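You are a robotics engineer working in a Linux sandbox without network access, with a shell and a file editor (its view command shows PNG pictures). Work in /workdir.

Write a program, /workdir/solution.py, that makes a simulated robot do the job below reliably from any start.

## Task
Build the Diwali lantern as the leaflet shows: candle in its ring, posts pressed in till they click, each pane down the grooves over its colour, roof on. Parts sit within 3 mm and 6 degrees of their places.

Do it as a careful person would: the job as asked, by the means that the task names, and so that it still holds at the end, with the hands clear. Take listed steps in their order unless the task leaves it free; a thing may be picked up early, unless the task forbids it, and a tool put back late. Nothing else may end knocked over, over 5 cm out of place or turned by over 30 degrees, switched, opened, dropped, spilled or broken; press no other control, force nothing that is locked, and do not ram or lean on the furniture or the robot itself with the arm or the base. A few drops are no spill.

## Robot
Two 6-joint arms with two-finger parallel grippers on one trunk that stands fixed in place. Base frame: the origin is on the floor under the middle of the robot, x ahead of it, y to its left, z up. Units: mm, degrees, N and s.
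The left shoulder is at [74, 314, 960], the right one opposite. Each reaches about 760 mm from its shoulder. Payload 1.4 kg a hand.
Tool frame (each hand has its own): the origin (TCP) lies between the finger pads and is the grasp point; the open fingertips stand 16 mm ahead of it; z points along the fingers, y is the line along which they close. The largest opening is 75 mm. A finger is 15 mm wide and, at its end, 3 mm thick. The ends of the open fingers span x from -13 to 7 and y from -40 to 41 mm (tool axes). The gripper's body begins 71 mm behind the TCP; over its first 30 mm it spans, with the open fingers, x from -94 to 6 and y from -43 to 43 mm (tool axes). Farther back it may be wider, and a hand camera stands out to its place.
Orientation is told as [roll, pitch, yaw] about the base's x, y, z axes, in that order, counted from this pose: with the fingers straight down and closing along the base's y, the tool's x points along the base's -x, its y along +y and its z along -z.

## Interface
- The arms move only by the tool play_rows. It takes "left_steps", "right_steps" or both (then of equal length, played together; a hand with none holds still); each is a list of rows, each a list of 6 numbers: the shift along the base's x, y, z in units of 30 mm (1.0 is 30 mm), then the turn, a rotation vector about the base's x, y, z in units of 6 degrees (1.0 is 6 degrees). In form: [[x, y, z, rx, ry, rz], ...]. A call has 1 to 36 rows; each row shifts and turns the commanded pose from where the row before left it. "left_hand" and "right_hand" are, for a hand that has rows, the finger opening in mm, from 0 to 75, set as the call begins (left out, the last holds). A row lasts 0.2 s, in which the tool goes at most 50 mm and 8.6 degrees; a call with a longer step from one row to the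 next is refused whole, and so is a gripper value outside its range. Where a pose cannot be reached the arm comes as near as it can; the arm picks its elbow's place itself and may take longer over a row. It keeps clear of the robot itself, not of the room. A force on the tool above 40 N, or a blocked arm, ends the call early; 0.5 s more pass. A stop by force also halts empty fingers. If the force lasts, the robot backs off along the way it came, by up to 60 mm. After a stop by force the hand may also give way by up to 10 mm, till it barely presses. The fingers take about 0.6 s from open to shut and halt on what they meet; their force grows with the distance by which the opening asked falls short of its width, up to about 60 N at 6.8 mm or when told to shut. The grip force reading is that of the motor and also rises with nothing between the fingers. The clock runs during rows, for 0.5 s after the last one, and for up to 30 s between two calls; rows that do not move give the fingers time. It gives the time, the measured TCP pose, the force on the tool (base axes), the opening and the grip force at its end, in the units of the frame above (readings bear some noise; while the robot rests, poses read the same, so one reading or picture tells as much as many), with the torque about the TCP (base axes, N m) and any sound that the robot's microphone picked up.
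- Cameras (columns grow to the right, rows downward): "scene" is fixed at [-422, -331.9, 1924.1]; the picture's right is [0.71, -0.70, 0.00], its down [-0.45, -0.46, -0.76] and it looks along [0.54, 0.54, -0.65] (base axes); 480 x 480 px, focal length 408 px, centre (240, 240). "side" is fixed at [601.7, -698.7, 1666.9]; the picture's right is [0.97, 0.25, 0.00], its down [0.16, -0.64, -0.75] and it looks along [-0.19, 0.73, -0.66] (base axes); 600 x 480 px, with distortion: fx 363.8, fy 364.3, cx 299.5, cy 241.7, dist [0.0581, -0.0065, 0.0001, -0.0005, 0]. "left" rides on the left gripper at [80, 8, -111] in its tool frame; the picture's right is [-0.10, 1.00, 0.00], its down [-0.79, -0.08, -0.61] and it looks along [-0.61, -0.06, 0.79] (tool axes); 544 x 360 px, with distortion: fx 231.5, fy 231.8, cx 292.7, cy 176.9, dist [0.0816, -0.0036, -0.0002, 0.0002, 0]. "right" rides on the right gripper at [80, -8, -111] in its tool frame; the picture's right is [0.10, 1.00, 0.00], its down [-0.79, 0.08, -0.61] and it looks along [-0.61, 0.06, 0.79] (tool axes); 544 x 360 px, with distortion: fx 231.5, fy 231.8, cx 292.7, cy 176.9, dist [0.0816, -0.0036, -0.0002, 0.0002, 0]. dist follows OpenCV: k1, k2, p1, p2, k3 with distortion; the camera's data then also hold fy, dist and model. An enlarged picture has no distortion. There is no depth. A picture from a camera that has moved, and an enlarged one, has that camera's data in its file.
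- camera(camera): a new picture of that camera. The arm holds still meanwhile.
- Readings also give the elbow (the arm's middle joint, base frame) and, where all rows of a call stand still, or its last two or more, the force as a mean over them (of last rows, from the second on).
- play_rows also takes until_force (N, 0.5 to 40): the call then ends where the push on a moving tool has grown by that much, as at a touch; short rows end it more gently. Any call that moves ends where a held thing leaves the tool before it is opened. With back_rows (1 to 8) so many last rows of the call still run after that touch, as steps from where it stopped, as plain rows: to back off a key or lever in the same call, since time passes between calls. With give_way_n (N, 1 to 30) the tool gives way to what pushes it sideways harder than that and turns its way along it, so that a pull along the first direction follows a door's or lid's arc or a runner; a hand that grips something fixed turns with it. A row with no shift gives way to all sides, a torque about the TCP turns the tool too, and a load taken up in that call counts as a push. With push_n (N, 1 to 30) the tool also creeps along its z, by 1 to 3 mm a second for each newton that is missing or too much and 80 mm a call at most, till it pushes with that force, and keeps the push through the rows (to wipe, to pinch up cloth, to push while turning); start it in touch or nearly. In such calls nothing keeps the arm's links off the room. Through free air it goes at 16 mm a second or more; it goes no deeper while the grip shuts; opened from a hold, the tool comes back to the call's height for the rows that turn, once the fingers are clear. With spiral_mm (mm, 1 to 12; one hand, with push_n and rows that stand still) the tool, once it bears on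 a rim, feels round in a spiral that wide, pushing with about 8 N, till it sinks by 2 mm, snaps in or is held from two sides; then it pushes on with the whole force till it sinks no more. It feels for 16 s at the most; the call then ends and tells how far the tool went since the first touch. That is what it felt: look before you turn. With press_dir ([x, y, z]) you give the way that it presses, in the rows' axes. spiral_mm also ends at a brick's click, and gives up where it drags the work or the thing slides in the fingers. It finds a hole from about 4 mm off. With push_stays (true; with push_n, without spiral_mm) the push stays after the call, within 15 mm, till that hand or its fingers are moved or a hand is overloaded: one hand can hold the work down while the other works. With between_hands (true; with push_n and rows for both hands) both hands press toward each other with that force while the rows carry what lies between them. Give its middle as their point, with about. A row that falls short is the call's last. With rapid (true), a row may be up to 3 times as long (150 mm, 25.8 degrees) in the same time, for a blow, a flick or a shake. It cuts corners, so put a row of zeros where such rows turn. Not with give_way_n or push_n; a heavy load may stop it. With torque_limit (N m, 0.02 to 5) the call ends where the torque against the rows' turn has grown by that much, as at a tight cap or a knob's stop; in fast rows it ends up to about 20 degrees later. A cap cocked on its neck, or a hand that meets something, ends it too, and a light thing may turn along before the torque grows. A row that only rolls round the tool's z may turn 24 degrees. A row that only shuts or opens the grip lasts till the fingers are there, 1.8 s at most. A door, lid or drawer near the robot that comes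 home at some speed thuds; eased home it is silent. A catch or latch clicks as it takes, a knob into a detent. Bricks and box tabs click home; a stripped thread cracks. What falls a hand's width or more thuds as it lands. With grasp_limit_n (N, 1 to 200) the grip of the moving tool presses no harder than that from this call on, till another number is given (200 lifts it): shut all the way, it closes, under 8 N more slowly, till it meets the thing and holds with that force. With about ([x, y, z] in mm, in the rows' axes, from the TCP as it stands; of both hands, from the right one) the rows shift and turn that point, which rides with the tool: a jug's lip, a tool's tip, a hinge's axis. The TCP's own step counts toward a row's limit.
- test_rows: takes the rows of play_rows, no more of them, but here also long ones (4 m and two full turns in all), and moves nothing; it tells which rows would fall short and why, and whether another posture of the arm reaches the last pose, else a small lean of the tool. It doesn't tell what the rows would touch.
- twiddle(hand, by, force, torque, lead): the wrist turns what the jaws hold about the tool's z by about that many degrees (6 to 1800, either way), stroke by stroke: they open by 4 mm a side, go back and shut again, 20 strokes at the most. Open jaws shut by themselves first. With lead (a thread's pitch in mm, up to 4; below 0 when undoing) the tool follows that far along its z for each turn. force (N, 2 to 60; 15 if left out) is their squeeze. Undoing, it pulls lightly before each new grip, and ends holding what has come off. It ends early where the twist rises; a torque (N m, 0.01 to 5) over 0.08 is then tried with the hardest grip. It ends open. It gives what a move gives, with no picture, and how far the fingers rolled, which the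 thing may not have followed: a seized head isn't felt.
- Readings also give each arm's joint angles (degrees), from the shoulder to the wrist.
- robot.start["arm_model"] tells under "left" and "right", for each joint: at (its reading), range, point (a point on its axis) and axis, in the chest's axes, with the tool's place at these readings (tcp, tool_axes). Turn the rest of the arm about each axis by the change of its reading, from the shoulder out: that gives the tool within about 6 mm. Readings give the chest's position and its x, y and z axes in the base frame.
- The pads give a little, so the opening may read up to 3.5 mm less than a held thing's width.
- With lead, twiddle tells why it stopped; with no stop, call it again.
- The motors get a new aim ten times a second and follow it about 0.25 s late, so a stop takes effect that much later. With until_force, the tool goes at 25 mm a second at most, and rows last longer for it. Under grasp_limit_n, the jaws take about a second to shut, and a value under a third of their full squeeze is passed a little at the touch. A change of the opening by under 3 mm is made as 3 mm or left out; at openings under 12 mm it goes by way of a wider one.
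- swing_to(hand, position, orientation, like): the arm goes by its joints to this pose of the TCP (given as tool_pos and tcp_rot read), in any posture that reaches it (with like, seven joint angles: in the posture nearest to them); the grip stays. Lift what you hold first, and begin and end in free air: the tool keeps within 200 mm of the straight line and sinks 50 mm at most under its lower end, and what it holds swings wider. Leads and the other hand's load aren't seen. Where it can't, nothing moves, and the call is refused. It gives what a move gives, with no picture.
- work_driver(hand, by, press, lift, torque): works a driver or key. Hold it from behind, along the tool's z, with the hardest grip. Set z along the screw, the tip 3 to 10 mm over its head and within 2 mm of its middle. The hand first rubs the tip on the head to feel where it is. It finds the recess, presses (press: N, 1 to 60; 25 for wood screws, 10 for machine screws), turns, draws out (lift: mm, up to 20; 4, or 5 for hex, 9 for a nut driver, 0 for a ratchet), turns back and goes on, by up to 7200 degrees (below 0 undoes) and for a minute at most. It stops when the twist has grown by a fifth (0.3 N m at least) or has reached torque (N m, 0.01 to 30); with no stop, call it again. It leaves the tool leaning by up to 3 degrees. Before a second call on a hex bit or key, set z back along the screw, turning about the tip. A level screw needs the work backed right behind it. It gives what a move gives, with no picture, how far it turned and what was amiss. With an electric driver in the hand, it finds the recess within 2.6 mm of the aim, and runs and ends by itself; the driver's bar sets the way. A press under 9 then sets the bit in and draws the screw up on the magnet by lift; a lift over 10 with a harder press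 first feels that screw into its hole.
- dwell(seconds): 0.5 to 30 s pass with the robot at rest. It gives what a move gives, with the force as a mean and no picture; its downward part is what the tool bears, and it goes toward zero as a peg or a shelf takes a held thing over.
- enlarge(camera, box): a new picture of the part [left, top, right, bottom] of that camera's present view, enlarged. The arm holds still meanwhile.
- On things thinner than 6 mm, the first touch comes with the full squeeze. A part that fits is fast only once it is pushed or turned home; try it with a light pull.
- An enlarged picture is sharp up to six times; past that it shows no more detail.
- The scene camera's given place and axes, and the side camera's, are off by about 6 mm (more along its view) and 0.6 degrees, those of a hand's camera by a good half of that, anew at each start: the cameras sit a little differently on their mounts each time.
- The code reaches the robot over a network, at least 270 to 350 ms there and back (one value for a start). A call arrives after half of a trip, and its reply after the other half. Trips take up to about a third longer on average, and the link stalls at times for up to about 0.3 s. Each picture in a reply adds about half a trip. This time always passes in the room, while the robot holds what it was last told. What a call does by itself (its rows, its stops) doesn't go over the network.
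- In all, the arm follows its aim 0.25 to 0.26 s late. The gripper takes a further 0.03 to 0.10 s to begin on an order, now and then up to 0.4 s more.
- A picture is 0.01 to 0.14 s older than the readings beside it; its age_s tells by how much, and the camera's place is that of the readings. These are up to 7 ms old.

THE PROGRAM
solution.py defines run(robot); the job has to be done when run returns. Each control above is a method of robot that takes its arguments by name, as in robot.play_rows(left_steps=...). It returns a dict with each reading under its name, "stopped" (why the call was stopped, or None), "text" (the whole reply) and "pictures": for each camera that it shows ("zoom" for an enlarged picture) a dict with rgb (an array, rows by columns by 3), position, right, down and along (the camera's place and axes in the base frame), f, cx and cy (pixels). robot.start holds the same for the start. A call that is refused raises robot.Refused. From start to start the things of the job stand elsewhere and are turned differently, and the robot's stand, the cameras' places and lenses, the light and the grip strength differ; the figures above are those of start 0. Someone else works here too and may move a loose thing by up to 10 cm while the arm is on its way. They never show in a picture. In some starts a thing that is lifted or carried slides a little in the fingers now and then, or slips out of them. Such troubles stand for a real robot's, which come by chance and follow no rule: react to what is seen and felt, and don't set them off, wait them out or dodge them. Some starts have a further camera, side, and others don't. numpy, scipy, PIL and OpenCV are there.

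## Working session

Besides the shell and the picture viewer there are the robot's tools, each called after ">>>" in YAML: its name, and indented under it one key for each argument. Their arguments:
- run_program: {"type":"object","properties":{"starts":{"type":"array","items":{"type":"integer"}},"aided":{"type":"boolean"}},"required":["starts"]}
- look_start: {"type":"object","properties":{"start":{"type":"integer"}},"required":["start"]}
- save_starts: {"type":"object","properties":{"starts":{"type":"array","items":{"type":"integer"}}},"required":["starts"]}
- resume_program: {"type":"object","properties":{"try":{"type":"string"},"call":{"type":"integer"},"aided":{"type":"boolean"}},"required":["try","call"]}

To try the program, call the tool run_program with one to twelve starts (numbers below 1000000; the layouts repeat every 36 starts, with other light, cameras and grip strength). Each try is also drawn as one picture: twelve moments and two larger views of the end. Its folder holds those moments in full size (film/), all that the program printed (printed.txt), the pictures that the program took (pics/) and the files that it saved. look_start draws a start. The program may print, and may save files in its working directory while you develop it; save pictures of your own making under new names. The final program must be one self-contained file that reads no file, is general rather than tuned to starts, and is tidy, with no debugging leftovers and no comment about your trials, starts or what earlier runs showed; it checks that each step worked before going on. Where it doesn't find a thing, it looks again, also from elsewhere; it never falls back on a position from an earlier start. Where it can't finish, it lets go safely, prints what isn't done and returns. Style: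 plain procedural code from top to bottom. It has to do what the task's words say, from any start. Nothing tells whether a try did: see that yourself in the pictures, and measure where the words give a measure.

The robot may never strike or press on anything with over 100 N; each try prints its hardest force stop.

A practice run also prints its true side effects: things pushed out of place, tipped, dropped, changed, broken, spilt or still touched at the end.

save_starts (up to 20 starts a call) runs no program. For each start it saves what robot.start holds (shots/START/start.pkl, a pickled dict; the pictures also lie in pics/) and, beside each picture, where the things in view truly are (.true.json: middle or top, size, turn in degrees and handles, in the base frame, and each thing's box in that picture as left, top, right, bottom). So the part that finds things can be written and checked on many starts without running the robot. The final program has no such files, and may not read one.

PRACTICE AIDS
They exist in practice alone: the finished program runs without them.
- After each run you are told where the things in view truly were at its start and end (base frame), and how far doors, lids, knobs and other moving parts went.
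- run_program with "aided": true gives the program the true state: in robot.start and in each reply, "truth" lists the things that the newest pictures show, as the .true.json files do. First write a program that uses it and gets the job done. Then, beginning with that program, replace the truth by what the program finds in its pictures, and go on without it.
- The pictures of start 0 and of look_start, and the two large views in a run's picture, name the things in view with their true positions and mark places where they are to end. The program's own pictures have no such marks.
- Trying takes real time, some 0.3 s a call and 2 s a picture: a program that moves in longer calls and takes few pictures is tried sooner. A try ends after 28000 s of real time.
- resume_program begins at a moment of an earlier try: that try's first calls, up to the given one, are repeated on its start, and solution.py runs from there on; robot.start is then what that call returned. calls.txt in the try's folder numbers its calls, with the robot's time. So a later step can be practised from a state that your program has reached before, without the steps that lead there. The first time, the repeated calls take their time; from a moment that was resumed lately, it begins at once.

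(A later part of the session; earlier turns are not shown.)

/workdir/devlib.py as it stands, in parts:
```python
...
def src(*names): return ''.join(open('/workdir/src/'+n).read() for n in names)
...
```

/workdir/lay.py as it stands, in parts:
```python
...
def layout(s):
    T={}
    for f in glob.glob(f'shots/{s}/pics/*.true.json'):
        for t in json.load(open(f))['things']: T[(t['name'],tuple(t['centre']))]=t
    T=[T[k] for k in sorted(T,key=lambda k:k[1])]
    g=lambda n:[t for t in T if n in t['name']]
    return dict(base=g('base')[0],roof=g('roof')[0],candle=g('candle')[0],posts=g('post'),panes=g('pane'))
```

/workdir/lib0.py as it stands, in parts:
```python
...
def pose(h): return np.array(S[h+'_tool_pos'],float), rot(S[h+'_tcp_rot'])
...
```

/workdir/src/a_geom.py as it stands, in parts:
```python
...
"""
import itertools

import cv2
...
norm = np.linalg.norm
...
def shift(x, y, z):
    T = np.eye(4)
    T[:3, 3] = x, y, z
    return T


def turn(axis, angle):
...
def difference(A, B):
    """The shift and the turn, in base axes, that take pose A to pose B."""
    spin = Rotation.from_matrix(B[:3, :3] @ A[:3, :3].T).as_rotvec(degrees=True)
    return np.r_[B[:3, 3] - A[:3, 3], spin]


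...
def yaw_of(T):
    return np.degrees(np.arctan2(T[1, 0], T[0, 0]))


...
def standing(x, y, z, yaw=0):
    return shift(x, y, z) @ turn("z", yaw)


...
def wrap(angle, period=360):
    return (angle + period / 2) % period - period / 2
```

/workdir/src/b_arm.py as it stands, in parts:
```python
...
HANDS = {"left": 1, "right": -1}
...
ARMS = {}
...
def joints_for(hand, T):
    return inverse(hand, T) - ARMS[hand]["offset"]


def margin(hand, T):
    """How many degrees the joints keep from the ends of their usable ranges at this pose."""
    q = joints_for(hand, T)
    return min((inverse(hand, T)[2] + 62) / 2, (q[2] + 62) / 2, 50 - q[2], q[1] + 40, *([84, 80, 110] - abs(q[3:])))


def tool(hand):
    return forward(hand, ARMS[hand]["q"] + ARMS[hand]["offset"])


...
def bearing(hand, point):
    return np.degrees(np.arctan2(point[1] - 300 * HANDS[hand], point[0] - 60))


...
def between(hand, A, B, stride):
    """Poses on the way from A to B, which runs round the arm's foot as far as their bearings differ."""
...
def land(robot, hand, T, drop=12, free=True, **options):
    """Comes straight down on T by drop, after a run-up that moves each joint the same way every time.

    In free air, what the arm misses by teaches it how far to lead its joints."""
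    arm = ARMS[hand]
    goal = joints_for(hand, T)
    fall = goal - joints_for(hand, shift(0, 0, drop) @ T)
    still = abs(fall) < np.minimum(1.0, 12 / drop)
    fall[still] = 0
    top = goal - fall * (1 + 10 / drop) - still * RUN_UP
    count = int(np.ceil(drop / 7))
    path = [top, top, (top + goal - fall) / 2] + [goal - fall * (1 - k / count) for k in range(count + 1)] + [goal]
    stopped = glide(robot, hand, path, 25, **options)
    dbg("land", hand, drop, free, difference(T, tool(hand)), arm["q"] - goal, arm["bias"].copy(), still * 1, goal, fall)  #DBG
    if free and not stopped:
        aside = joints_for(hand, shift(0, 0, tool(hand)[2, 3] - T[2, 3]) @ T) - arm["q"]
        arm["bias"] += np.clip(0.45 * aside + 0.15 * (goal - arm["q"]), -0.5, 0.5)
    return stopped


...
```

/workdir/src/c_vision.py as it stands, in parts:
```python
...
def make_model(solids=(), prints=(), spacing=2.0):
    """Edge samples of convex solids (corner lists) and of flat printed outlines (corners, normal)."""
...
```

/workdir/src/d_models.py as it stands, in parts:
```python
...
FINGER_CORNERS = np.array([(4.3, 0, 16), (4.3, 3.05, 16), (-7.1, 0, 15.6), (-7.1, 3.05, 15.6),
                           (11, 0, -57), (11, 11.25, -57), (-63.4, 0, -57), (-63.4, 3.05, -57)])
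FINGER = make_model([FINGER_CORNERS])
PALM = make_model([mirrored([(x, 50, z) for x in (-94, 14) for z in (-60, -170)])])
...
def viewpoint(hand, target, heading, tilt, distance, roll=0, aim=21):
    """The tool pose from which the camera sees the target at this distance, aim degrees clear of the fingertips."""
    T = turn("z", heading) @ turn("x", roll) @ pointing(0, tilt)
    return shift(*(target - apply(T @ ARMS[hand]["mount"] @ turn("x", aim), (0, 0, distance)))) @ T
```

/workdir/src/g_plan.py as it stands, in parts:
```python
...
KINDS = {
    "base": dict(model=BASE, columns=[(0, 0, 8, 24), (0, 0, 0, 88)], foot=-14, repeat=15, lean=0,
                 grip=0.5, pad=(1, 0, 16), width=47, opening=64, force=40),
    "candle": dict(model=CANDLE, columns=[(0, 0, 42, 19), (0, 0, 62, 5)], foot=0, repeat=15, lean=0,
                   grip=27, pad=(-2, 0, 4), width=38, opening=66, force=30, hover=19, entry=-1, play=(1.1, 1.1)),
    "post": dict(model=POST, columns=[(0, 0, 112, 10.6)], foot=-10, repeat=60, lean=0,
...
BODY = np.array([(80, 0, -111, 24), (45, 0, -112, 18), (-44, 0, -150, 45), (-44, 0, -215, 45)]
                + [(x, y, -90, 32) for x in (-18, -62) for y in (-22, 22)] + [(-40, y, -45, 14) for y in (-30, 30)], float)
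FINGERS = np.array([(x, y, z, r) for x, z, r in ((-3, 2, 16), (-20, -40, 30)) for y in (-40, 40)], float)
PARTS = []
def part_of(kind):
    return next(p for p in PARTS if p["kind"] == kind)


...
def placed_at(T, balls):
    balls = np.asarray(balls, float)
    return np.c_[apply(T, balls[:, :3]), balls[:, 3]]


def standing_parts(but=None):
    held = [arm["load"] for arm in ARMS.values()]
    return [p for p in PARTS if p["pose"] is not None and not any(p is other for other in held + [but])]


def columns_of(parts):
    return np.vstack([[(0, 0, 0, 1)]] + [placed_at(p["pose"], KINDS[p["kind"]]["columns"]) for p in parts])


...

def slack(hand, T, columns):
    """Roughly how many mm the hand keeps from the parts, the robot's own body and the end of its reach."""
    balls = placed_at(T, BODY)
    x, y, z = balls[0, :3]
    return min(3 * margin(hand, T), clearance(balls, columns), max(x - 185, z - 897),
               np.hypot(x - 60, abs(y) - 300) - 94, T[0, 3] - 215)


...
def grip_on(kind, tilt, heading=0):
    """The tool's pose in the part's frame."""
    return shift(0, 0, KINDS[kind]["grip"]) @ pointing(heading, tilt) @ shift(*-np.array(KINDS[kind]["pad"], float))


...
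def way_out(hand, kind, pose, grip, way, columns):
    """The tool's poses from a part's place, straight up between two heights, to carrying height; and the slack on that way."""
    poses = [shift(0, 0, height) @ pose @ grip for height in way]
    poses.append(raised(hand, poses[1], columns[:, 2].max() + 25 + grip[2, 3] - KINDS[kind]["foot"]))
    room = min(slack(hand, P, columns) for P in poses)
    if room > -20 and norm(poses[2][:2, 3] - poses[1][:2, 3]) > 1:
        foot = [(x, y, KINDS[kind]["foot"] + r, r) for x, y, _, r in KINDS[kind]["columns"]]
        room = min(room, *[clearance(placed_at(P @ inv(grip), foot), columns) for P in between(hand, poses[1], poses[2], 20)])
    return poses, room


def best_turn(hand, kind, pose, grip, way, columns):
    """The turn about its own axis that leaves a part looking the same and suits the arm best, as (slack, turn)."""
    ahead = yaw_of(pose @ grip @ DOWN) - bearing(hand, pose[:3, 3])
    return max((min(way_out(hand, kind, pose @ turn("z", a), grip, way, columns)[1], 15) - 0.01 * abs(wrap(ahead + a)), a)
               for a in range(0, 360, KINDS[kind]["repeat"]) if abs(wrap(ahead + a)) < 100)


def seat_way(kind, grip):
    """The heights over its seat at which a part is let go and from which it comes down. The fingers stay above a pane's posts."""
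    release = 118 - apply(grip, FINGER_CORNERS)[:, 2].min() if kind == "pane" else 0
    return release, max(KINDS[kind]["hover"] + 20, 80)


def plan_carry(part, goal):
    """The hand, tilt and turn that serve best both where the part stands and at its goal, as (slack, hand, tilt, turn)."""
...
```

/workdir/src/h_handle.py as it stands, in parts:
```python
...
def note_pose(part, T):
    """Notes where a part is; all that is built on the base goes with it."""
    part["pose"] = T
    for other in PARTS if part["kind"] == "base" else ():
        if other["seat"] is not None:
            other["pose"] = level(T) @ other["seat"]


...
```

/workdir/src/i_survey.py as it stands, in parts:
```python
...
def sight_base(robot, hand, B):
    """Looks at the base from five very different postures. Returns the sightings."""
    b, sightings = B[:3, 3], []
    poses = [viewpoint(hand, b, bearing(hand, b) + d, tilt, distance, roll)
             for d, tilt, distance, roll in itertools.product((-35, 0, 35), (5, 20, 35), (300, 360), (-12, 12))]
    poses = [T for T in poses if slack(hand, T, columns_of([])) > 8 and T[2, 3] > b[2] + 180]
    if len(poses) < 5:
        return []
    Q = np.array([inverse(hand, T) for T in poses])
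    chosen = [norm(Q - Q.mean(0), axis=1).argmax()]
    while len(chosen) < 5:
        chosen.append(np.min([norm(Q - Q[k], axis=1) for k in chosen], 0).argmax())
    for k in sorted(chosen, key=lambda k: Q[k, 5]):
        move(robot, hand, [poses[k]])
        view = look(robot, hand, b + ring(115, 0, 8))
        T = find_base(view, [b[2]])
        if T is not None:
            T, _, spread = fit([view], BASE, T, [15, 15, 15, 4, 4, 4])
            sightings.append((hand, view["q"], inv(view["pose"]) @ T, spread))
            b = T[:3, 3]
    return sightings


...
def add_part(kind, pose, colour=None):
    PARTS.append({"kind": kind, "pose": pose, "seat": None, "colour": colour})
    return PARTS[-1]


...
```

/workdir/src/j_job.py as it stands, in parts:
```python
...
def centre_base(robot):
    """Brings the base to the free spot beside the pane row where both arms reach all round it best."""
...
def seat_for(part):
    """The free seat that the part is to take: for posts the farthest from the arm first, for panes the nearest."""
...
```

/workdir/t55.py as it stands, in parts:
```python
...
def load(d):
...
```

View /workdir/v/a.png

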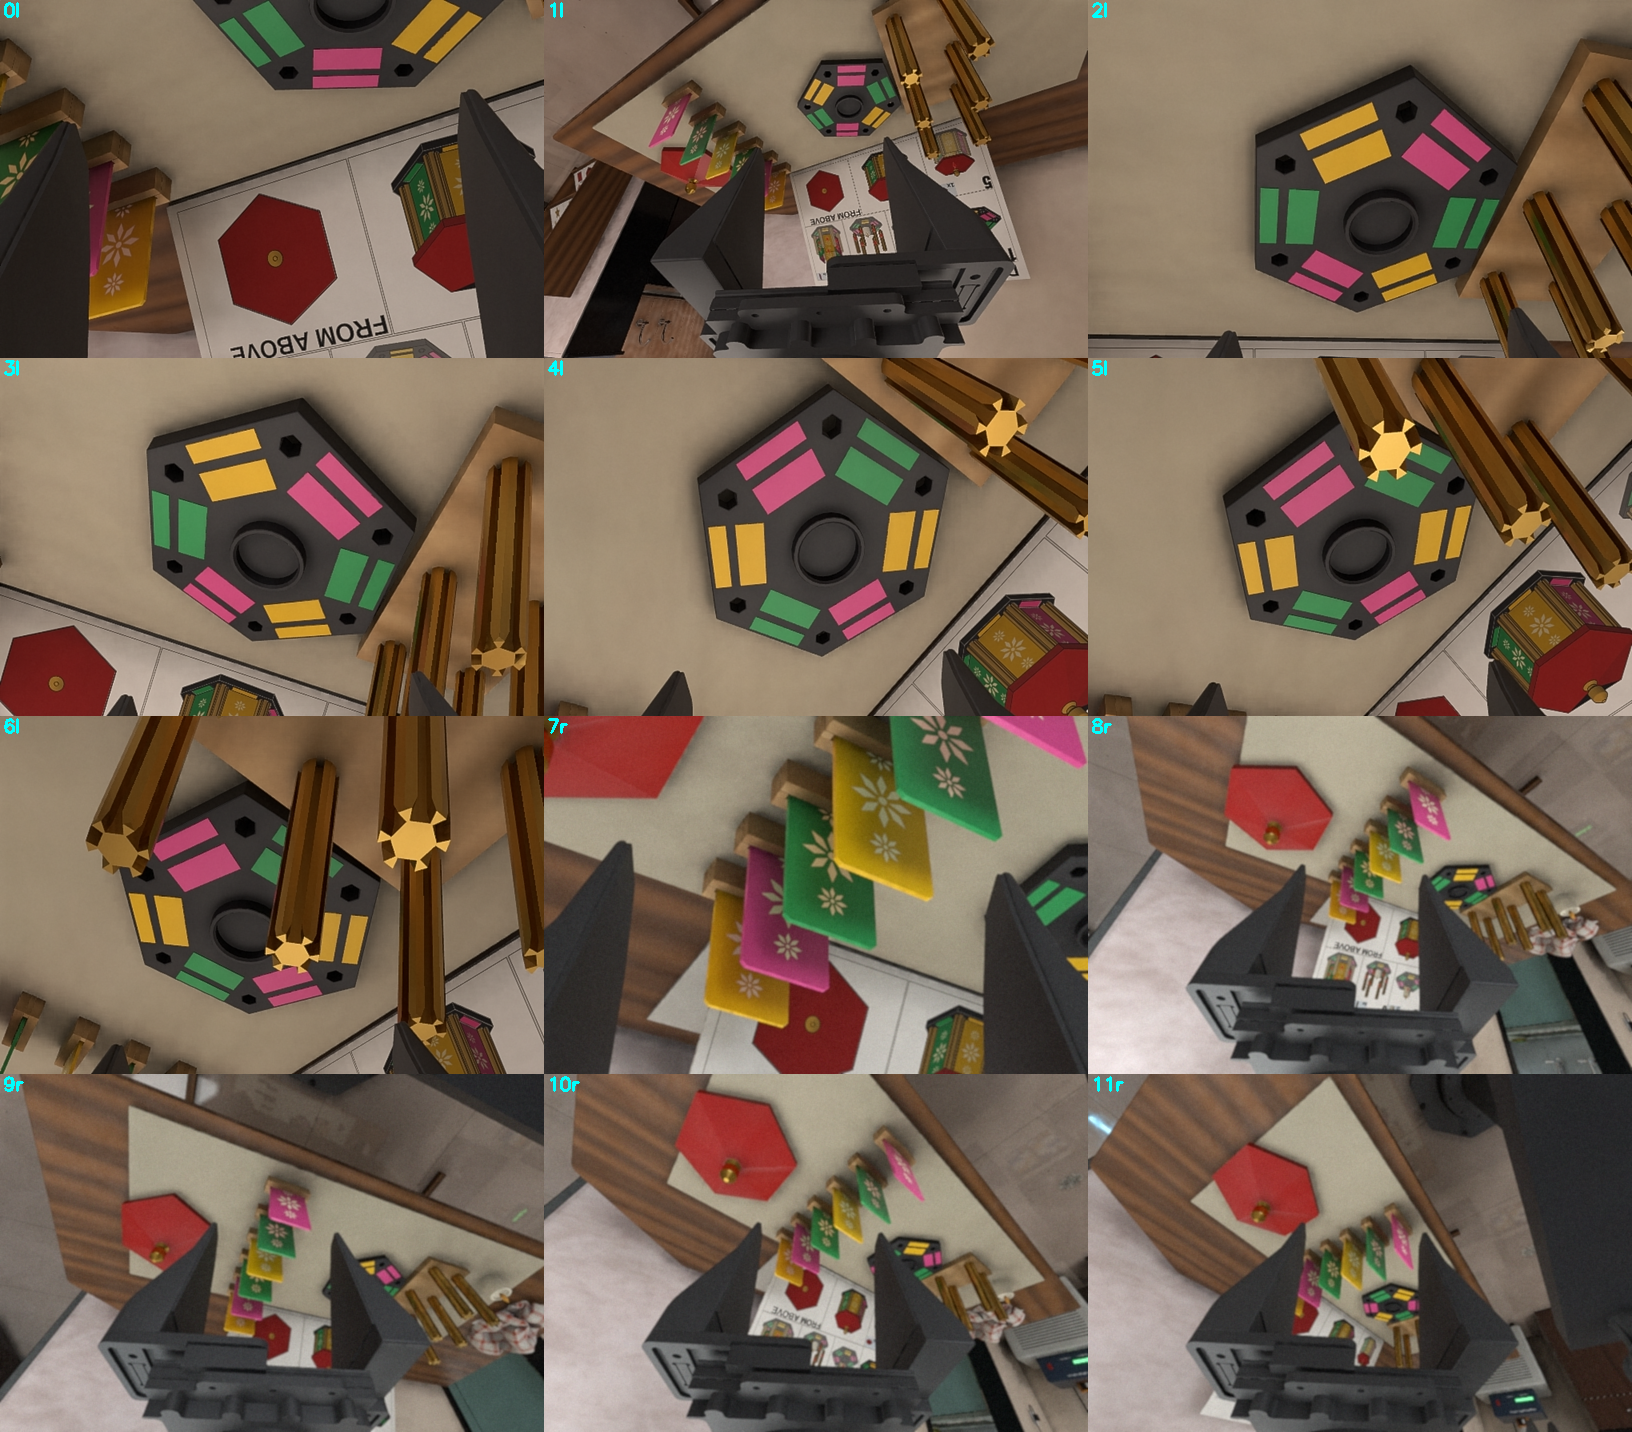

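```bash
cd /workdir && grep -n -A22 "def sight_base" src_old1/*.py p5.py | head -60; cat t34.py; cat lay.py | head -30; cat t58.py
```

```text
src_old1/i_survey.py:3:def sight_base(robot, hand, B, sightings):
src_old1/i_survey.py-4-    """Looks at the base from five very different postures and notes each sighting."""
src_old1/i_survey.py-5-    b, columns = B[:3, 3], np.array([(0, 0, 0, 1.0)])
src_old1/i_survey.py-6-    poses = [viewpoint(hand, b, bearing(hand, b) + d, tilt, distance, roll)
src_old1/i_survey.py-7-             for d, tilt, distance, roll in itertools.product((-35, 0, 35), (5, 20, 35), (300, 360), (-12, 12))]
src_old1/i_survey.py-8-    poses = [T for T in poses if slack(hand, T, columns) > 8 and T[2, 3] > b[2] + 180]
src_old1/i_survey.py-9-    Q = np.array([inverse(hand, T) for T in poses])
src_old1/i_survey.py-10-    chosen = [norm(Q - Q.mean(0), axis=1).argmax()]
src_old1/i_survey.py-11-    while len(chosen) < 5:
src_old1/i_survey.py-12-        chosen.append(np.min([norm(Q - Q[k], axis=1) for k in chosen], 0).argmax())
src_old1/i_survey.py-13-    for k in sorted(chosen, key=lambda k: Q[k, 5]):
src_old1/i_survey.py-14-        move(robot, hand, [poses[k]])
src_old1/i_survey.py-15-        view = look(robot, hand, b + ring(115, 0, 8))
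src_old1/i_survey.py-16-        T = find_base(view, [b[2]])
src_old1/i_survey.py-17-        if T is not None:
src_old1/i_survey.py-18-            T, _, spread = fit([view], BASE, T, [15, 15, 15, 4, 4, 4])
src_old1/i_survey.py-19-            sightings.append((hand, view["q"], inv(view["pose"]) @ T, spread))
src_old1/i_survey.py-20-            b = T[:3, 3]
src_old1/i_survey.py-21-
src_old1/i_survey.py-22-
src_old1/i_survey.py-23-def get_bearings(robot):
src_old1/i_survey.py-24-    """Calibrates the cameras and the arms on the fingers and the base. Returns the base's pose."""
src_old1/i_survey.py-25-    for hand in HANDS:
exec(open('devlib.py').read()); exec(src('a_geom.py','b_arm.py','c_vision.py','d_models.py','e_find.py','f_calib.py','g_plan.py','z_dbg.py'))
from lay import layout
import time
for h in HANDS: ARMS[h]=dict(offset=np.zeros(6),load=None)
def sim(x0,y0,bx,by,dyaw=0,flip=False):
    PARTS.clear(); yaw=bearing('right',(bx,by))+dyaw; B=standing(bx,by,767,yaw)
    PARTS.append(dict(kind='base',pose=B)); PARTS.append(dict(kind='candle',pose=B))
    posts=[dict(kind='post',pose=standing(x0+a,y0+b,767,0)@turn('z',30)) for a in(-70,0,70) for b in(230,170)]
    panes=[dict(kind='pane',pose=standing(x0-125+50*k,y0-165,753,0),c=c) for k,c in enumerate((0,1,2,1,0,2))]
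    PARTS.extend(posts+panes); S=[B@shift(*s)@turn('z',0) for s in SOCKETS]; S.sort(key=lambda T:-norm(T[:2,3]-(60,300))); o=[];o2=[]
    for p,g in zip(posts,S):
        r,t,a,b=plan_carry('left',p,g,30,80); o.append('%d/%d'%(r,t)); p['pose']=g
    free=list(range(6))
    for p in panes:
        ks=sorted([k for k in free if k%3==p['c']],key=lambda k:norm((B@turn('z',60*k)@shift(60,0,0))[:2,3]-(60,-300)),reverse=flip); k=ks[0]; free.remove(k); g=B@turn('z',60*k)@shift(60.6,0,0)
        r,t,a,b=plan_carry('right',p,shift(0,0,46)@g,35,95); o2.append('%d/%d'%(r,t)); p['pose']=g
    return ' '.join(o)+' | '+' '.join(o2)
if __name__=='__main__':
  for x0 in(371,421,471,521):
    for y0 in(-121,-21,79):
        bx=max(340,x0-85); by=np.clip(0,y0-35,y0+42); t0=time.time(); print(x0,y0,(bx,int(by)),sim(x0,y0,bx,by),'%.0fs'%(time.time()-t0))
import json,glob,numpy as np
def layout(s):
    T={}
    for f in glob.glob(f'shots/{s}/pics/*.true.json'):
        for t in json.load(open(f))['things']: T[(t['name'],tuple(t['centre']))]=t
    T=[T[k] for k in sorted(T,key=lambda k:k[1])]
    g=lambda n:[t for t in T if n in t['name']]
    return dict(base=g('base')[0],roof=g('roof')[0],candle=g('candle')[0],posts=g('post'),panes=g('pane'))
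exec(open('t55.py').read().split("if __name__")[0]); exec(src('g_plan.py','h_handle.py','i_survey.py','j_job.py'))
for d in sorted(glob.glob('runs/021*')):
    W,t,G=load(d); z=apply(G,(400,0,753))[2]; t0=time.time(); b=things(t,'base')[0]; print(d,marks_on(W,G@standing(*b['centre'][:2],767,b['yaw'])))
    for kind in ('post','pane','candle','roof'):
        P=apply(G,[x['centre'] for x in things(t,kind)])[:,:2]; F=places_for(W,kind,z)
        if kind in FIXTURES:
            pat=RACK if kind=='post' else ROW; T=lay_pattern(F,pat); S=apply(T,pat)
            print('   ',kind,norm(S[:,None,:2]-P,axis=2).min(1),LOG[-1]['a'][1]*100,[colour_at(W,apply(T@shift(*s),PANE_FACE)) for s in pat] if kind=='pane' else '')
        else: print('   ',kind,norm(P-F[0][1][:2,3]).round(1),round(wrap(yaw_of(F[0][1])-yaw_of(G)-things(t,kind)[0]['yaw'],60)),[round(float(s),2) for s,_ in F])
    print('%.1fs'%(time.time()-t0))
```

```bash
cd /workdir && python - <<'E'
import pickle,glob,numpy as np
np.set_printoptions(precision=1,suppress=True,linewidth=200)
E={}
for d in sorted(glob.glob('runs/02[13]*')):
    try: L=pickle.load(open(d+'/log.pkl','rb'))
    except: continue
    for l in L:
        if l['kind']=='land' and l['a'][2]:
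            E.setdefault(l['a'][1]>20,[]).append((np.linalg.norm(l['a'][3][:3]),*l['a'][3][:3],l['a'][1]))
for k,e in E.items():
    e=np.array(sorted(e)); print(k,len(e),np.percentile(e[:,0],[50,90,99])); print(e[-8:])
E
```

```text
True 90 [2.3 4.6 8.7]
[[ 4.8  1.   0.7  4.6 38. ]
 [ 4.8  3.2 -1.9  3.  38. ]
 [ 4.8 -4.5  1.7  0.5 51. ]
 [ 4.9  2.5  1.4  4.  38. ]
 [ 5.7  1.3  1.5  5.3 31. ]
 [ 5.8  2.7  1.2  5.  31. ]
 [ 6.2  1.7  1.3  5.8 31. ]
 [29.4 24.7 -7.7 14.1 51. ]]
False 284 [1.7 3.7 5.7]
[[ 4.8 -3.4  1.4 -3.   8. ]
 [ 5.1 -1.9 -0.4 -4.8  8. ]
 [ 5.1  0.6  0.5 -5.1  8. ]
 [ 5.4  0.2  0.3 -5.4  8. ]
 [ 5.5 -3.2  3.1 -3.2  8. ]
 [ 7.  -4.2  2.6 -5.   8. ]
 [ 8.5  0.4 -2.4 -8.2  8. ]
 [ 8.8 -2.1  3.  -8.   8. ]]
```

```bash
cd /workdir && python - <<'E'
import re
def sub(f,a,b):
    s=open('src/'+f).read(); assert s.count(a)==1,(f,a,s.count(a)); open('src/'+f,'w').write(s.replace(a,b))
sub('d_models.py','''FINGER = make_model([FINGER_CORNERS])''','''FINGER = make_model([np.vstack([FINGER_CORNERS[:4], list(itertools.product((11, -98), (0, 20), (-55, -70)))])])''')
sub('a_geom.py','import itertools\n','import functools\nimport itertools\n')
sub('g_plan.py','''                + [(x, y, -90, 32) for x in (-18, -62) for y in (-22, 22)] + [(-40, y, -45, 14) for y in (-30, 30)], float)''',
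'''                + [(x, y, -90, 32) for x in (-18, -62) for y in (-22, 22)], float)''')
sub('g_plan.py','''def slack(hand, T, columns):
    """Roughly how many mm the hand keeps from the parts, the robot's own body and the end of its reach."""
    balls = placed_at(T, BODY)
''','''@functools.cache
def hand_balls(opening):
    """Balls that fill the hand's body and the wedge in which its fingers move, but for their tips."""
    wedge = [(x, y * (opening / 2 + 1 + 3.4 * k), 14 - 14 * k, 2)
             for k in range(1, 6) for x in np.linspace(3 + 1.2 * k, -6 - 18 * k, 2 + k) for y in np.linspace(-1, 1, 5)]
    return np.vstack([BODY, wedge])


def slack(hand, T, columns, opening=75):
    """Roughly how many mm the hand keeps from the parts, the robot's own body and the end of its reach."""
    balls = placed_at(T, hand_balls(opening))
''')
sub('g_plan.py','''    room = min(slack(hand, P, columns) for P in poses)
    if room > -20''','''    room = min(slack(hand, P, columns, KINDS[kind]["opening"]) for P in poses)
    if room > -20''')
sub('b_arm.py','''    if free and not stopped:
        aside''','''    miss = difference(T, tool(hand))
    if free and not stopped and (miss[2] > 9 or norm(miss[:2]) > 11):
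        return "the hand met something"
    if free and not stopped:
        aside''')
sub('b_arm.py','''shift(0, 0, tool(hand)[2, 3] - T[2, 3]) @ T)''','''shift(0, 0, miss[2]) @ T)''')
sub('i_survey.py','''    poses = [viewpoint(hand, b, bearing(hand, b) + d, tilt, distance, roll)
             for d, tilt, distance, roll in itertools.product((-35, 0, 35), (5, 20, 35), (300, 360), (-12, 12))]
    poses = [T for T in poses if slack(hand, T, columns_of([])) > 8 and T[2, 3] > b[2] + 180]
    if len(poses) < 5:
        return []
''','''    for distance in range(300, 600, 45):
        tried = [viewpoint(hand, b, bearing(hand, b) + d, tilt, distance, roll)
                 for d, tilt, roll in itertools.product((-35, -18, 0, 18, 35), (5, 20, 35), (-12, 12))]
        poses += [T for T in tried if slack(hand, T, columns_of([])) > 8 and T[2, 3] > b[2] + 180]
        if distance > 300 and len(poses) > 16:
            break
    else:
        return []
''')
sub('i_survey.py','''    b, sightings = B[:3, 3], []''','''    b, poses, sightings = B[:3, 3], [], []''')
E
cat > t63.py <<'E'
exec(open('devlib.py').read()); exec(src(*sorted(f for f in os.listdir('src') if f.endswith('.py'))))
from lay import layout
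import time
for h in HANDS: ARMS[h]=dict(offset=np.zeros(6),load=None)
def setup(s):
    Y=layout(s); PARTS.clear()
    b=add_part('base',standing(*Y['base']['centre'][:2],767,Y['base']['yaw'])); b['seat']=np.eye(4); b['marks']=['pink','yellow','green']*2
    add_part('candle',standing(*Y['candle']['centre'][:2],753))
    for p in Y['posts']: add_part('post',standing(*p['centre'][:2],767,30))
    for p in Y['panes']: add_part('pane',standing(*p['centre'][:2],753,0),p['name'].split()[0])
    add_part('roof',standing(*Y['roof']['centre'][:2],753,Y['roof']['yaw']))
    return b
def fake_move_base(robot,goal):
    base = part_of("base")
    start, columns, plans = base["pose"], columns_of(standing_parts(base)), []
    there = standing(*goal[:2, 3], start[2, 3], yaw_of(start) + wrap(yaw_of(goal) - yaw_of(start), 60))
    for hand, tilt, aside in itertools.product(HANDS, range(0, 36, 5), range(-90, 91, 15)):
        spin = bearing(hand, start[:3, 3]) + aside - yaw_of(start)
        poses = [P @ grip_on("base", tilt, spin) for P in (start, there)]
        room = min(slack(hand, P, columns, 64) for P in poses[:1] + between(hand, *poses, 30))
        plans.append((min(room, 25) - 0.3 * abs(tilt - 5) - 0.02 * abs(aside), room, hand, tilt, aside))
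    o.append('B(%d,%d)%d%s/%d'%(*there[:2,3],max(plans)[1],max(plans)[2][0],max(plans)[3])); note_pose(base,there)
move_base=fake_move_base
if __name__=='__main__':
  for s in map(int,sys.argv[1:]):
    b=setup(s); o=[]; t0=time.time()
    centre_base(None)
    for kind in ("candle", "post", "pane", "roof"):
        o.append('|')
        for part in sorted((p for p in PARTS if p["kind"] == kind), key=lambda p: p["pose"][0, 3] - 0.3 * p["pose"][1, 3]):
            seat=seat_for(part); room,hand,tilt,spin=plan_carry(part,b['pose']@seat); o.append('%d%s%d'%(room,hand[0],tilt)); part['seat']=seat; part['pose']=b['pose']@seat
    print(s,' '.join(o),'%.0fs'%(time.time()-t0),flush=True)
E
(python t63.py $(seq 0 17) > /tmp/a.txt &  python t63.py $(seq 18 35) > /tmp/b.txt; wait); cat /tmp/a.txt /tmp/b.txt
```

```text
0 B(386,44)48l/5 | 14l20 | 8l20 14l20 6l20 14l20 8l20 14l20 | 3r30 1r10 10r30 14r30 14r35 14r35 | 14r20 4s
1 B(386,44)37l/5 | 14l20 | 8l20 14l20 6l20 14l20 8l20 14l20 | 3r30 1r10 10r30 14r30 14r35 14r35 | 14r20 3s
2 B(341,-31)28l/5 | 14l15 | 14l20 14l20 14l20 14l20 8l20 14l20 | 8r10 14r20 14r20 14r20 14r20 14r20 | 14r20 3s
3 B(338,42)35l/5 | 14l5 | 9l15 11l20 9l15 14l20 8l20 14l20 | 10r25 2r20 0r20 11r30 14r30 14r25 | 14r20 3s
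4 B(386,0)30r/15 | 14l20 | 9l20 14l20 8l20 14l20 8l20 14l20 | 9r25 4r20 14r20 14r30 14r30 14r25 | 14r20 3s
5 B(436,1)26r/5 | 14l20 | 14l45 14l25 8l20 14l20 8l20 14l25 | 14r35 14r20 14r35 14r35 14r40 14r40 | 14r25 3s
6 B(386,-31)46r/5 | 14l20 | 14l25 14l20 13l35 14l20 8l20 14l20 | 14r20 14r20 14r20 14r20 14r25 14r25 | 14r20 3s
7 B(436,-31)37r/5 | 12l10 | 14l35 14l30 8l25 14l20 8l25 14l30 | 14r30 14r20 14r30 14r30 14r35 14r35 | 14r20 3s
8 B(434,1)36l/5 | 14l20 | 8l25 14l25 8l20 14l20 8l20 13l20 | 14r35 14r20 14r35 14r35 14r40 14r40 | 14r25 3s
9 B(383,-35)28r/10 | 13l10 | 14l25 14l20 14l35 14l20 8l20 14l20 | 14r20 14r20 14r20 14r20 14r25 14r25 | 14r20 3s
10 B(436,0)26l/5 | 14l20 | 14l45 14l25 8l20 14l20 8l20 13l20 | 12r35 6r30 14r20 14r40 14r40 14r35 | 14r25 3s
11 B(384,0)32l/20 | 14l20 | 12l20 14l20 8l20 14l20 8l20 14l20 | 14r25 14r20 14r25 14r25 14r30 14r30 | 14r20 3s
12 B(386,0)31l/15 | 14l20 | 9l20 14l20 8l20 14l20 8l20 14l20 | 9r25 8r10 14r25 14r25 14r30 14r30 | 14r20 3s
13 B(436,-81)35r/5 | 14l20 | 14l40 14r20 14l45 14l20 8l25 14l30 | 14r25 14r25 14r20 13r25 13r25 14r30 | 14r20 3s
14 B(386,1)45l/5 | 14l10 | 14l20 14l20 8l20 14l20 8l20 14l20 | 14r25 14r20 14r25 14r25 14r30 14r30 | 14r20 3s
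15 B(436,-81)38r/5 | 14l20 | 14l40 14r20 14l45 14l20 8l25 14l30 | 14r25 14r25 14r20 13r25 13r25 14r30 | 14r20 3s
16 B(341,-81)36l/5 | 14l40 | 14l30 14l20 14l20 14l20 8l20 14l20 | 8r10 14r20 14r20 14r20 14r20 14r20 | 14r20 3s
17 B(386,0)25l/5 | 14l20 | 9l20 14l20 8l20 14l20 8l20 14l20 | 9r25 8r10 14r25 14r25 14r30 14r30 | 14r20 3s
18 B(436,0)30l/5 | 14l20 | 14l45 14l25 8l20 14l20 8l20 13l20 | 12r35 10r15 14r35 14r35 14r40 14r40 | 14r25 3s
19 B(341,1)51r/5 | 14l15 | 14l20 14l20 14l25 14l20 8l20 14l20 | 10r15 14r20 14r20 14r25 14r25 14r20 | 14r20 3s
20 B(436,1)35r/5 | 14l20 | 14l45 14l25 8l20 14l20 8l20 14l25 | 14r35 14r35 14r20 14r40 14r40 14r35 | 14r25 3s
21 B(341,0)28r/5 | 14l20 | 14l20 13l20 13l20 14l20 8l20 14l20 | 8r15 7r20 5r25 14r25 14r20 14r25 | 9r25 3s
22 B(436,0)32l/5 | 14l20 | 14l45 14l25 8l20 14l20 8l20 13l20 | 12r35 10r15 14r35 14r35 14r40 14r40 | 14r25 3s
23 B(386,0)32l/5 | 14l20 | 9l20 14l20 8l20 14l20 8l20 14l20 | 9r25 4r20 14r20 14r30 14r30 14r25 | 14r20 3s
24 B(341,-81)36r/5 | 14l20 | 14l30 14l20 14l20 14l20 8l20 14l20 | 8r10 14r20 14r20 14r20 14r20 14r20 | 14r20 3s
25 B(436,44)25l/5 | 14l20 | 8l20 14l20 8l20 14l20 8l20 14l20 | 5r40 -2r35 14r20 10r50 13r50 14r40 | 14r30 3s
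26 B(386,1)42r/20 | 14l20 | 14l20 14l20 8l20 14l20 8l20 14l20 | 14r25 14r25 14r20 14r30 14r30 14r25 | 14r20 3s
27 B(341,-78)30l/5 | 3l5 | 14l30 14l20 14l20 14l20 14l25 14l20 | 1r0 8r10 14r20 14r20 14r20 14r20 | 14r20 3s
28 B(386,0)42l/5 | 14l10 | 9l20 14l20 8l20 14l20 8l20 14l20 | 9r20 4r20 14r25 14r30 14r25 14r30 | 14r20 3s
29 B(341,0)25r/10 | 14l-5 | 14l20 13l20 13l20 14l20 8l20 14l20 | 8r15 7r20 5r25 14r20 14r25 14r25 | 8r15 3s
30 B(436,-81)27r/5 | 14l20 | 14l40 14r20 14l45 14l20 8l25 14l30 | 14r25 14r20 14r25 14r25 13r25 14r30 | 14r20 3s
31 B(386,-31)39r/5 | 14l20 | 14l25 14l20 13l35 14l20 8l20 14l20 | 14r20 14r20 14r20 14r25 14r20 14r25 | 14r20 3s
32 B(341,1)67l/5 | 14l15 | 14l20 14l20 14l25 14l20 8l20 14l20 | 11r15 14r20 14r20 14r25 14r20 14r25 | 14r20 3s
33 B(341,-31)36r/5 | 13l5 | 14l20 14l20 14l20 14l20 8l20 14l20 | 8r10 14r20 14r20 14r20 14r20 14r20 | 14r20 3s
34 B(341,44)33l/5 | 14l20 | 10l15 11l20 8l20 14l20 8l20 14l20 | 2r20 0r20 14r25 14r25 14r30 14r30 | 14r20 3s
35 B(436,0)37l/5 | 14l10 | 14l45 14l25 8l20 14l20 8l20 13l20 | 12r35 10r15 14r35 14r35 14r40 14r40 | 14r25 3s
```

```bash
cd /workdir && cat > t64.py <<'E'
exec(open('t63.py').read().split("if __name__=='__main__'")[0])
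np.set_printoptions(precision=0,suppress=True,linewidth=200)
def why(hand,kind,pose,grip,way,columns):
    r,a=best_turn(hand,kind,pose,grip,way,columns); poses,room=way_out(hand,kind,pose@turn('z',a),grip,way,columns); out=[]
    for i,T in enumerate(poses):
        H=hand_balls(KINDS[kind]['opening']); balls=placed_at(T,H)
        aside = np.maximum(norm(balls[:, None, :2] - columns[:, :2], axis=2) - columns[:, 3], 0)
        C=(np.hypot(aside, np.maximum(balls[:, None, 2] - columns[:, 2], 0)) - balls[:, 3:]); bi,ci=np.unravel_index(C.argmin(),C.shape); x,y,z=balls[0,:3]
        out+=[(3*margin(hand,T),i,'joints',joints_for(hand,T)),(C.min(),i,'ball',H[bi],columns[ci]),(max(x-185,z-897),i,'cam'),(np.hypot(x-60,abs(y)-300)-94,i,'foot'),(T[0,3]-215,i,'x')]
    m=min(out,key=lambda o:o[0]); return '%.0f %.0f'%(room,m[0]),m[1:]
for s in map(int,sys.argv[1:]):
    b=setup(s); o=[]; centre_base(None); print(s,o)
    for kind in ("candle", "post", "pane", "roof"):
        for part in sorted((p for p in PARTS if p["kind"] == kind), key=lambda p: p["pose"][0, 3] - 0.3 * p["pose"][1, 3]):
            seat=seat_for(part); room,hand,tilt,spin=plan_carry(part,b['pose']@seat)
            if room<9:
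                g=grip_on(kind,tilt); c=columns_of(standing_parts(part)); print('  ',kind,hand,tilt,part['pose'][:2,3],(b['pose']@seat)[:2,3]); print('      pick',*why(hand,kind,part['pose'],g,(0,35),c)); print('      seat',*why(hand,kind,b['pose']@seat,g,seat_way(kind,g),c))
            part['seat']=seat; part['pose']=b['pose']@seat
E
python t64.py 0 3 25 27 34 2
```

```text
0 ['B(386,44)48l/5']
   post left 20 [401. 309.] [437.  -4.]
      pick 9 9 (0, 'ball', array([-42., -31., -14.,   2.]), array([401., 249., 879.,  11.]))
      seat 20 20 (0, 'ball', array([-26., -31., -14.,   2.]), array([446., -62., 861.,   4.]))
   post left 20 [471. 309.] [370. -24.]
      pick 9 9 (0, 'ball', array([-42., -31., -14.,   2.]), array([471., 249., 879.,  11.]))
      seat 7 7 (0, 'ball', array([-24., -27.,   0.,   2.]), array([346., -62., 861.,   4.]))
   post left 20 [541. 309.] [319.  24.]
      pick 9 9 (0, 'ball', array([-42., -31., -14.,   2.]), array([541., 249., 879.,  11.]))
      seat 15 15 (0, 'ball', array([-60.,  34., -28.,   2.]), array([370., -24., 879.,  11.]))
   pane right 30 [346. -86.] [403. -14.]
      pick 4 4 (0, 'ball', array([-42.,  45., -14.,   2.]), array([370., -24., 879.,  11.]))
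      seat 12 12 (1, 'joints', array([ 34.,  35., -35.,  80.,  29., -71.]))
   pane right 10 [396. -86.] [344.  -0.]
      pick 2 2 (0, 'ball', array([  8.,  52., -42.,   2.]), array([370., -24., 879.,  11.]))
      seat 10 10 (1, 'joints', array([ 47.,  34., -35.,  81.,   0.,  -0.]))
3 ['B(338,42)35l/5']
   post left 20 [437. 307.] [349. 111.]
      pick 9 9 (0, 'ball', array([-42., -31., -14.,   2.]), array([437., 247., 879.,  11.]))
      seat 15 15 (0, 'ball', array([-60., -34., -28.,   2.]), array([403.,  67., 879.,  11.]))
   pane right 20 [293. -88.] [360. -15.]
      pick 3 3 (0, 'ball', array([-43.,  49., -28.,   2.]), array([327., -27., 879.,  11.]))
      seat 9 9 (1, 'joints', array([ 41.,  30., -28.,  81.,  19., -69.]))
   pane right 20 [343. -88.] [300.  -5.]
      pick 0 0 (0, 'ball', array([  7.,  49., -28.,   2.]), array([327., -27., 879.,  11.]))
      seat 19 19 (0, 'ball', array([  4., -42.,   0.,   2.]), array([327., -27., 879.,  11.]))
25 ['B(436,44)25l/5']
   post left 20 [451. 309.] [483.  -8.]
      pick 9 9 (0, 'ball', array([-42., -31., -14.,   2.]), array([451., 249., 879.,  11.]))
      seat 13 13 (1, 'joints', array([-37.,  54., -53.,  70.,   6., -18.]))
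   post left 20 [521. 309.] [415. -23.]
      pick 9 9 (0, 'ball', array([-42., -31., -14.,   2.]), array([521., 249., 879.,  11.]))
      seat 10 10 (0, 'ball', array([-24., -27.,   0.,   2.]), array([396., -62., 861.,   4.]))
   post left 20 [591. 309.] [368.  29.]
      pick 9 9 (0, 'ball', array([-42., -31., -14.,   2.]), array([591., 249., 879.,  11.]))
      seat 15 15 (0, 'ball', array([-60., -34., -28.,   2.]), array([415., -23., 879.,  11.]))
   pane right 40 [396. -86.] [378.  62.]
      pick 6 6 (0, 'ball', array([-42.,  45., -14.,   2.]), array([415., -23., 879.,  11.]))
      seat 12 12 (1, 'joints', array([ 58.,  42., -44.,  80., -38.,  71.]))
   pane right 35 [446. -86.] [449. -15.]
      pick -0 -0 (0, 'ball', array([  8.,  52., -42.,   2.]), array([415., -23., 879.,  11.]))
      seat -2 -2 (1, 'joints', array([ 29.,  45., -51.,  85.,  33., -70.]))
27 ['B(341,-78)30l/5']
   candle left 5 [271. 189.] [341. -78.]
      pick 4 4 (0, 'joints', array([-23.,  14.,  49.,  25.,   4., -52.]))
      seat 5 5 (2, 'joints', array([-51.,  48., -44.,  82.,   3., -44.]))
   pane right 0 [ 248. -286.] [ 294. -116.]
      pick 2 2 (0, 'ball', array([-42.,   0., -14.,   2.]), array([ 296., -286.,  861.,    4.]))
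      seat 7 7 (1, 'joints', array([38., 15., -7., 82.,  0.,  0.]))
   pane right 10 [ 296. -286.] [285. -56.]
      pick 9 9 (0, 'ball', array([-42.,   0., -14.,   2.]), array([ 346., -286.,  861.,    4.]))
      seat 17 17 (1, 'joints', array([46., 13., -5., 78., -9., 67.]))
34 ['B(341,44)33l/5']
   post left 20 [421. 309.] [406.  69.]
      pick 9 9 (0, 'ball', array([-42., -31., -14.,   2.]), array([421., 249., 879.,  11.]))
      seat 23 23 (0, 'ball', array([-10., -34., -28.,   2.]), array([395.,  -0., 879.,  11.]))
   post left 20 [491. 309.] [352. 113.]
      pick 9 9 (0, 'ball', array([-42., -31., -14.,   2.]), array([491., 249., 879.,  11.]))
      seat 15 15 (0, 'ball', array([-60., -34., -28.,   2.]), array([406.,  69., 879.,  11.]))
   pane right 20 [296. -86.] [362. -13.]
      pick 3 3 (0, 'ball', array([-43.,  49., -28.,   2.]), array([330., -25., 879.,  11.]))
      seat 7 7 (1, 'joints', array([ 41.,  31., -29.,  82.,  19., -69.]))
   pane right 20 [346. -86.] [303.  -3.]
      pick 0 0 (0, 'ball', array([  7.,  49., -28.,   2.]), array([330., -25., 879.,  11.]))
      seat 19 19 (0, 'ball', array([ 4., 42.,  0.,  2.]), array([276.,  19., 879.,  11.]))
2 ['B(341,-31)28l/5']
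   post left 20 [491. 159.] [361.  36.]
      pick 9 9 (0, 'ball', array([-42., -31., -14.,   2.]), array([491.,  99., 879.,  11.]))
      seat 15 15 (0, 'ball', array([-60., -34., -28.,   2.]), array([409., -14., 879.,  11.]))
   pane right 10 [ 296. -236.] [355. -90.]
      pick 9 9 (0, 'ball', array([-42.,   0., -14.,   2.]), array([ 346., -236.,  861.,    4.]))
      seat 11 11 (1, 'joints', array([ 37.,  20., -15.,  80.,   9., -66.]))
```

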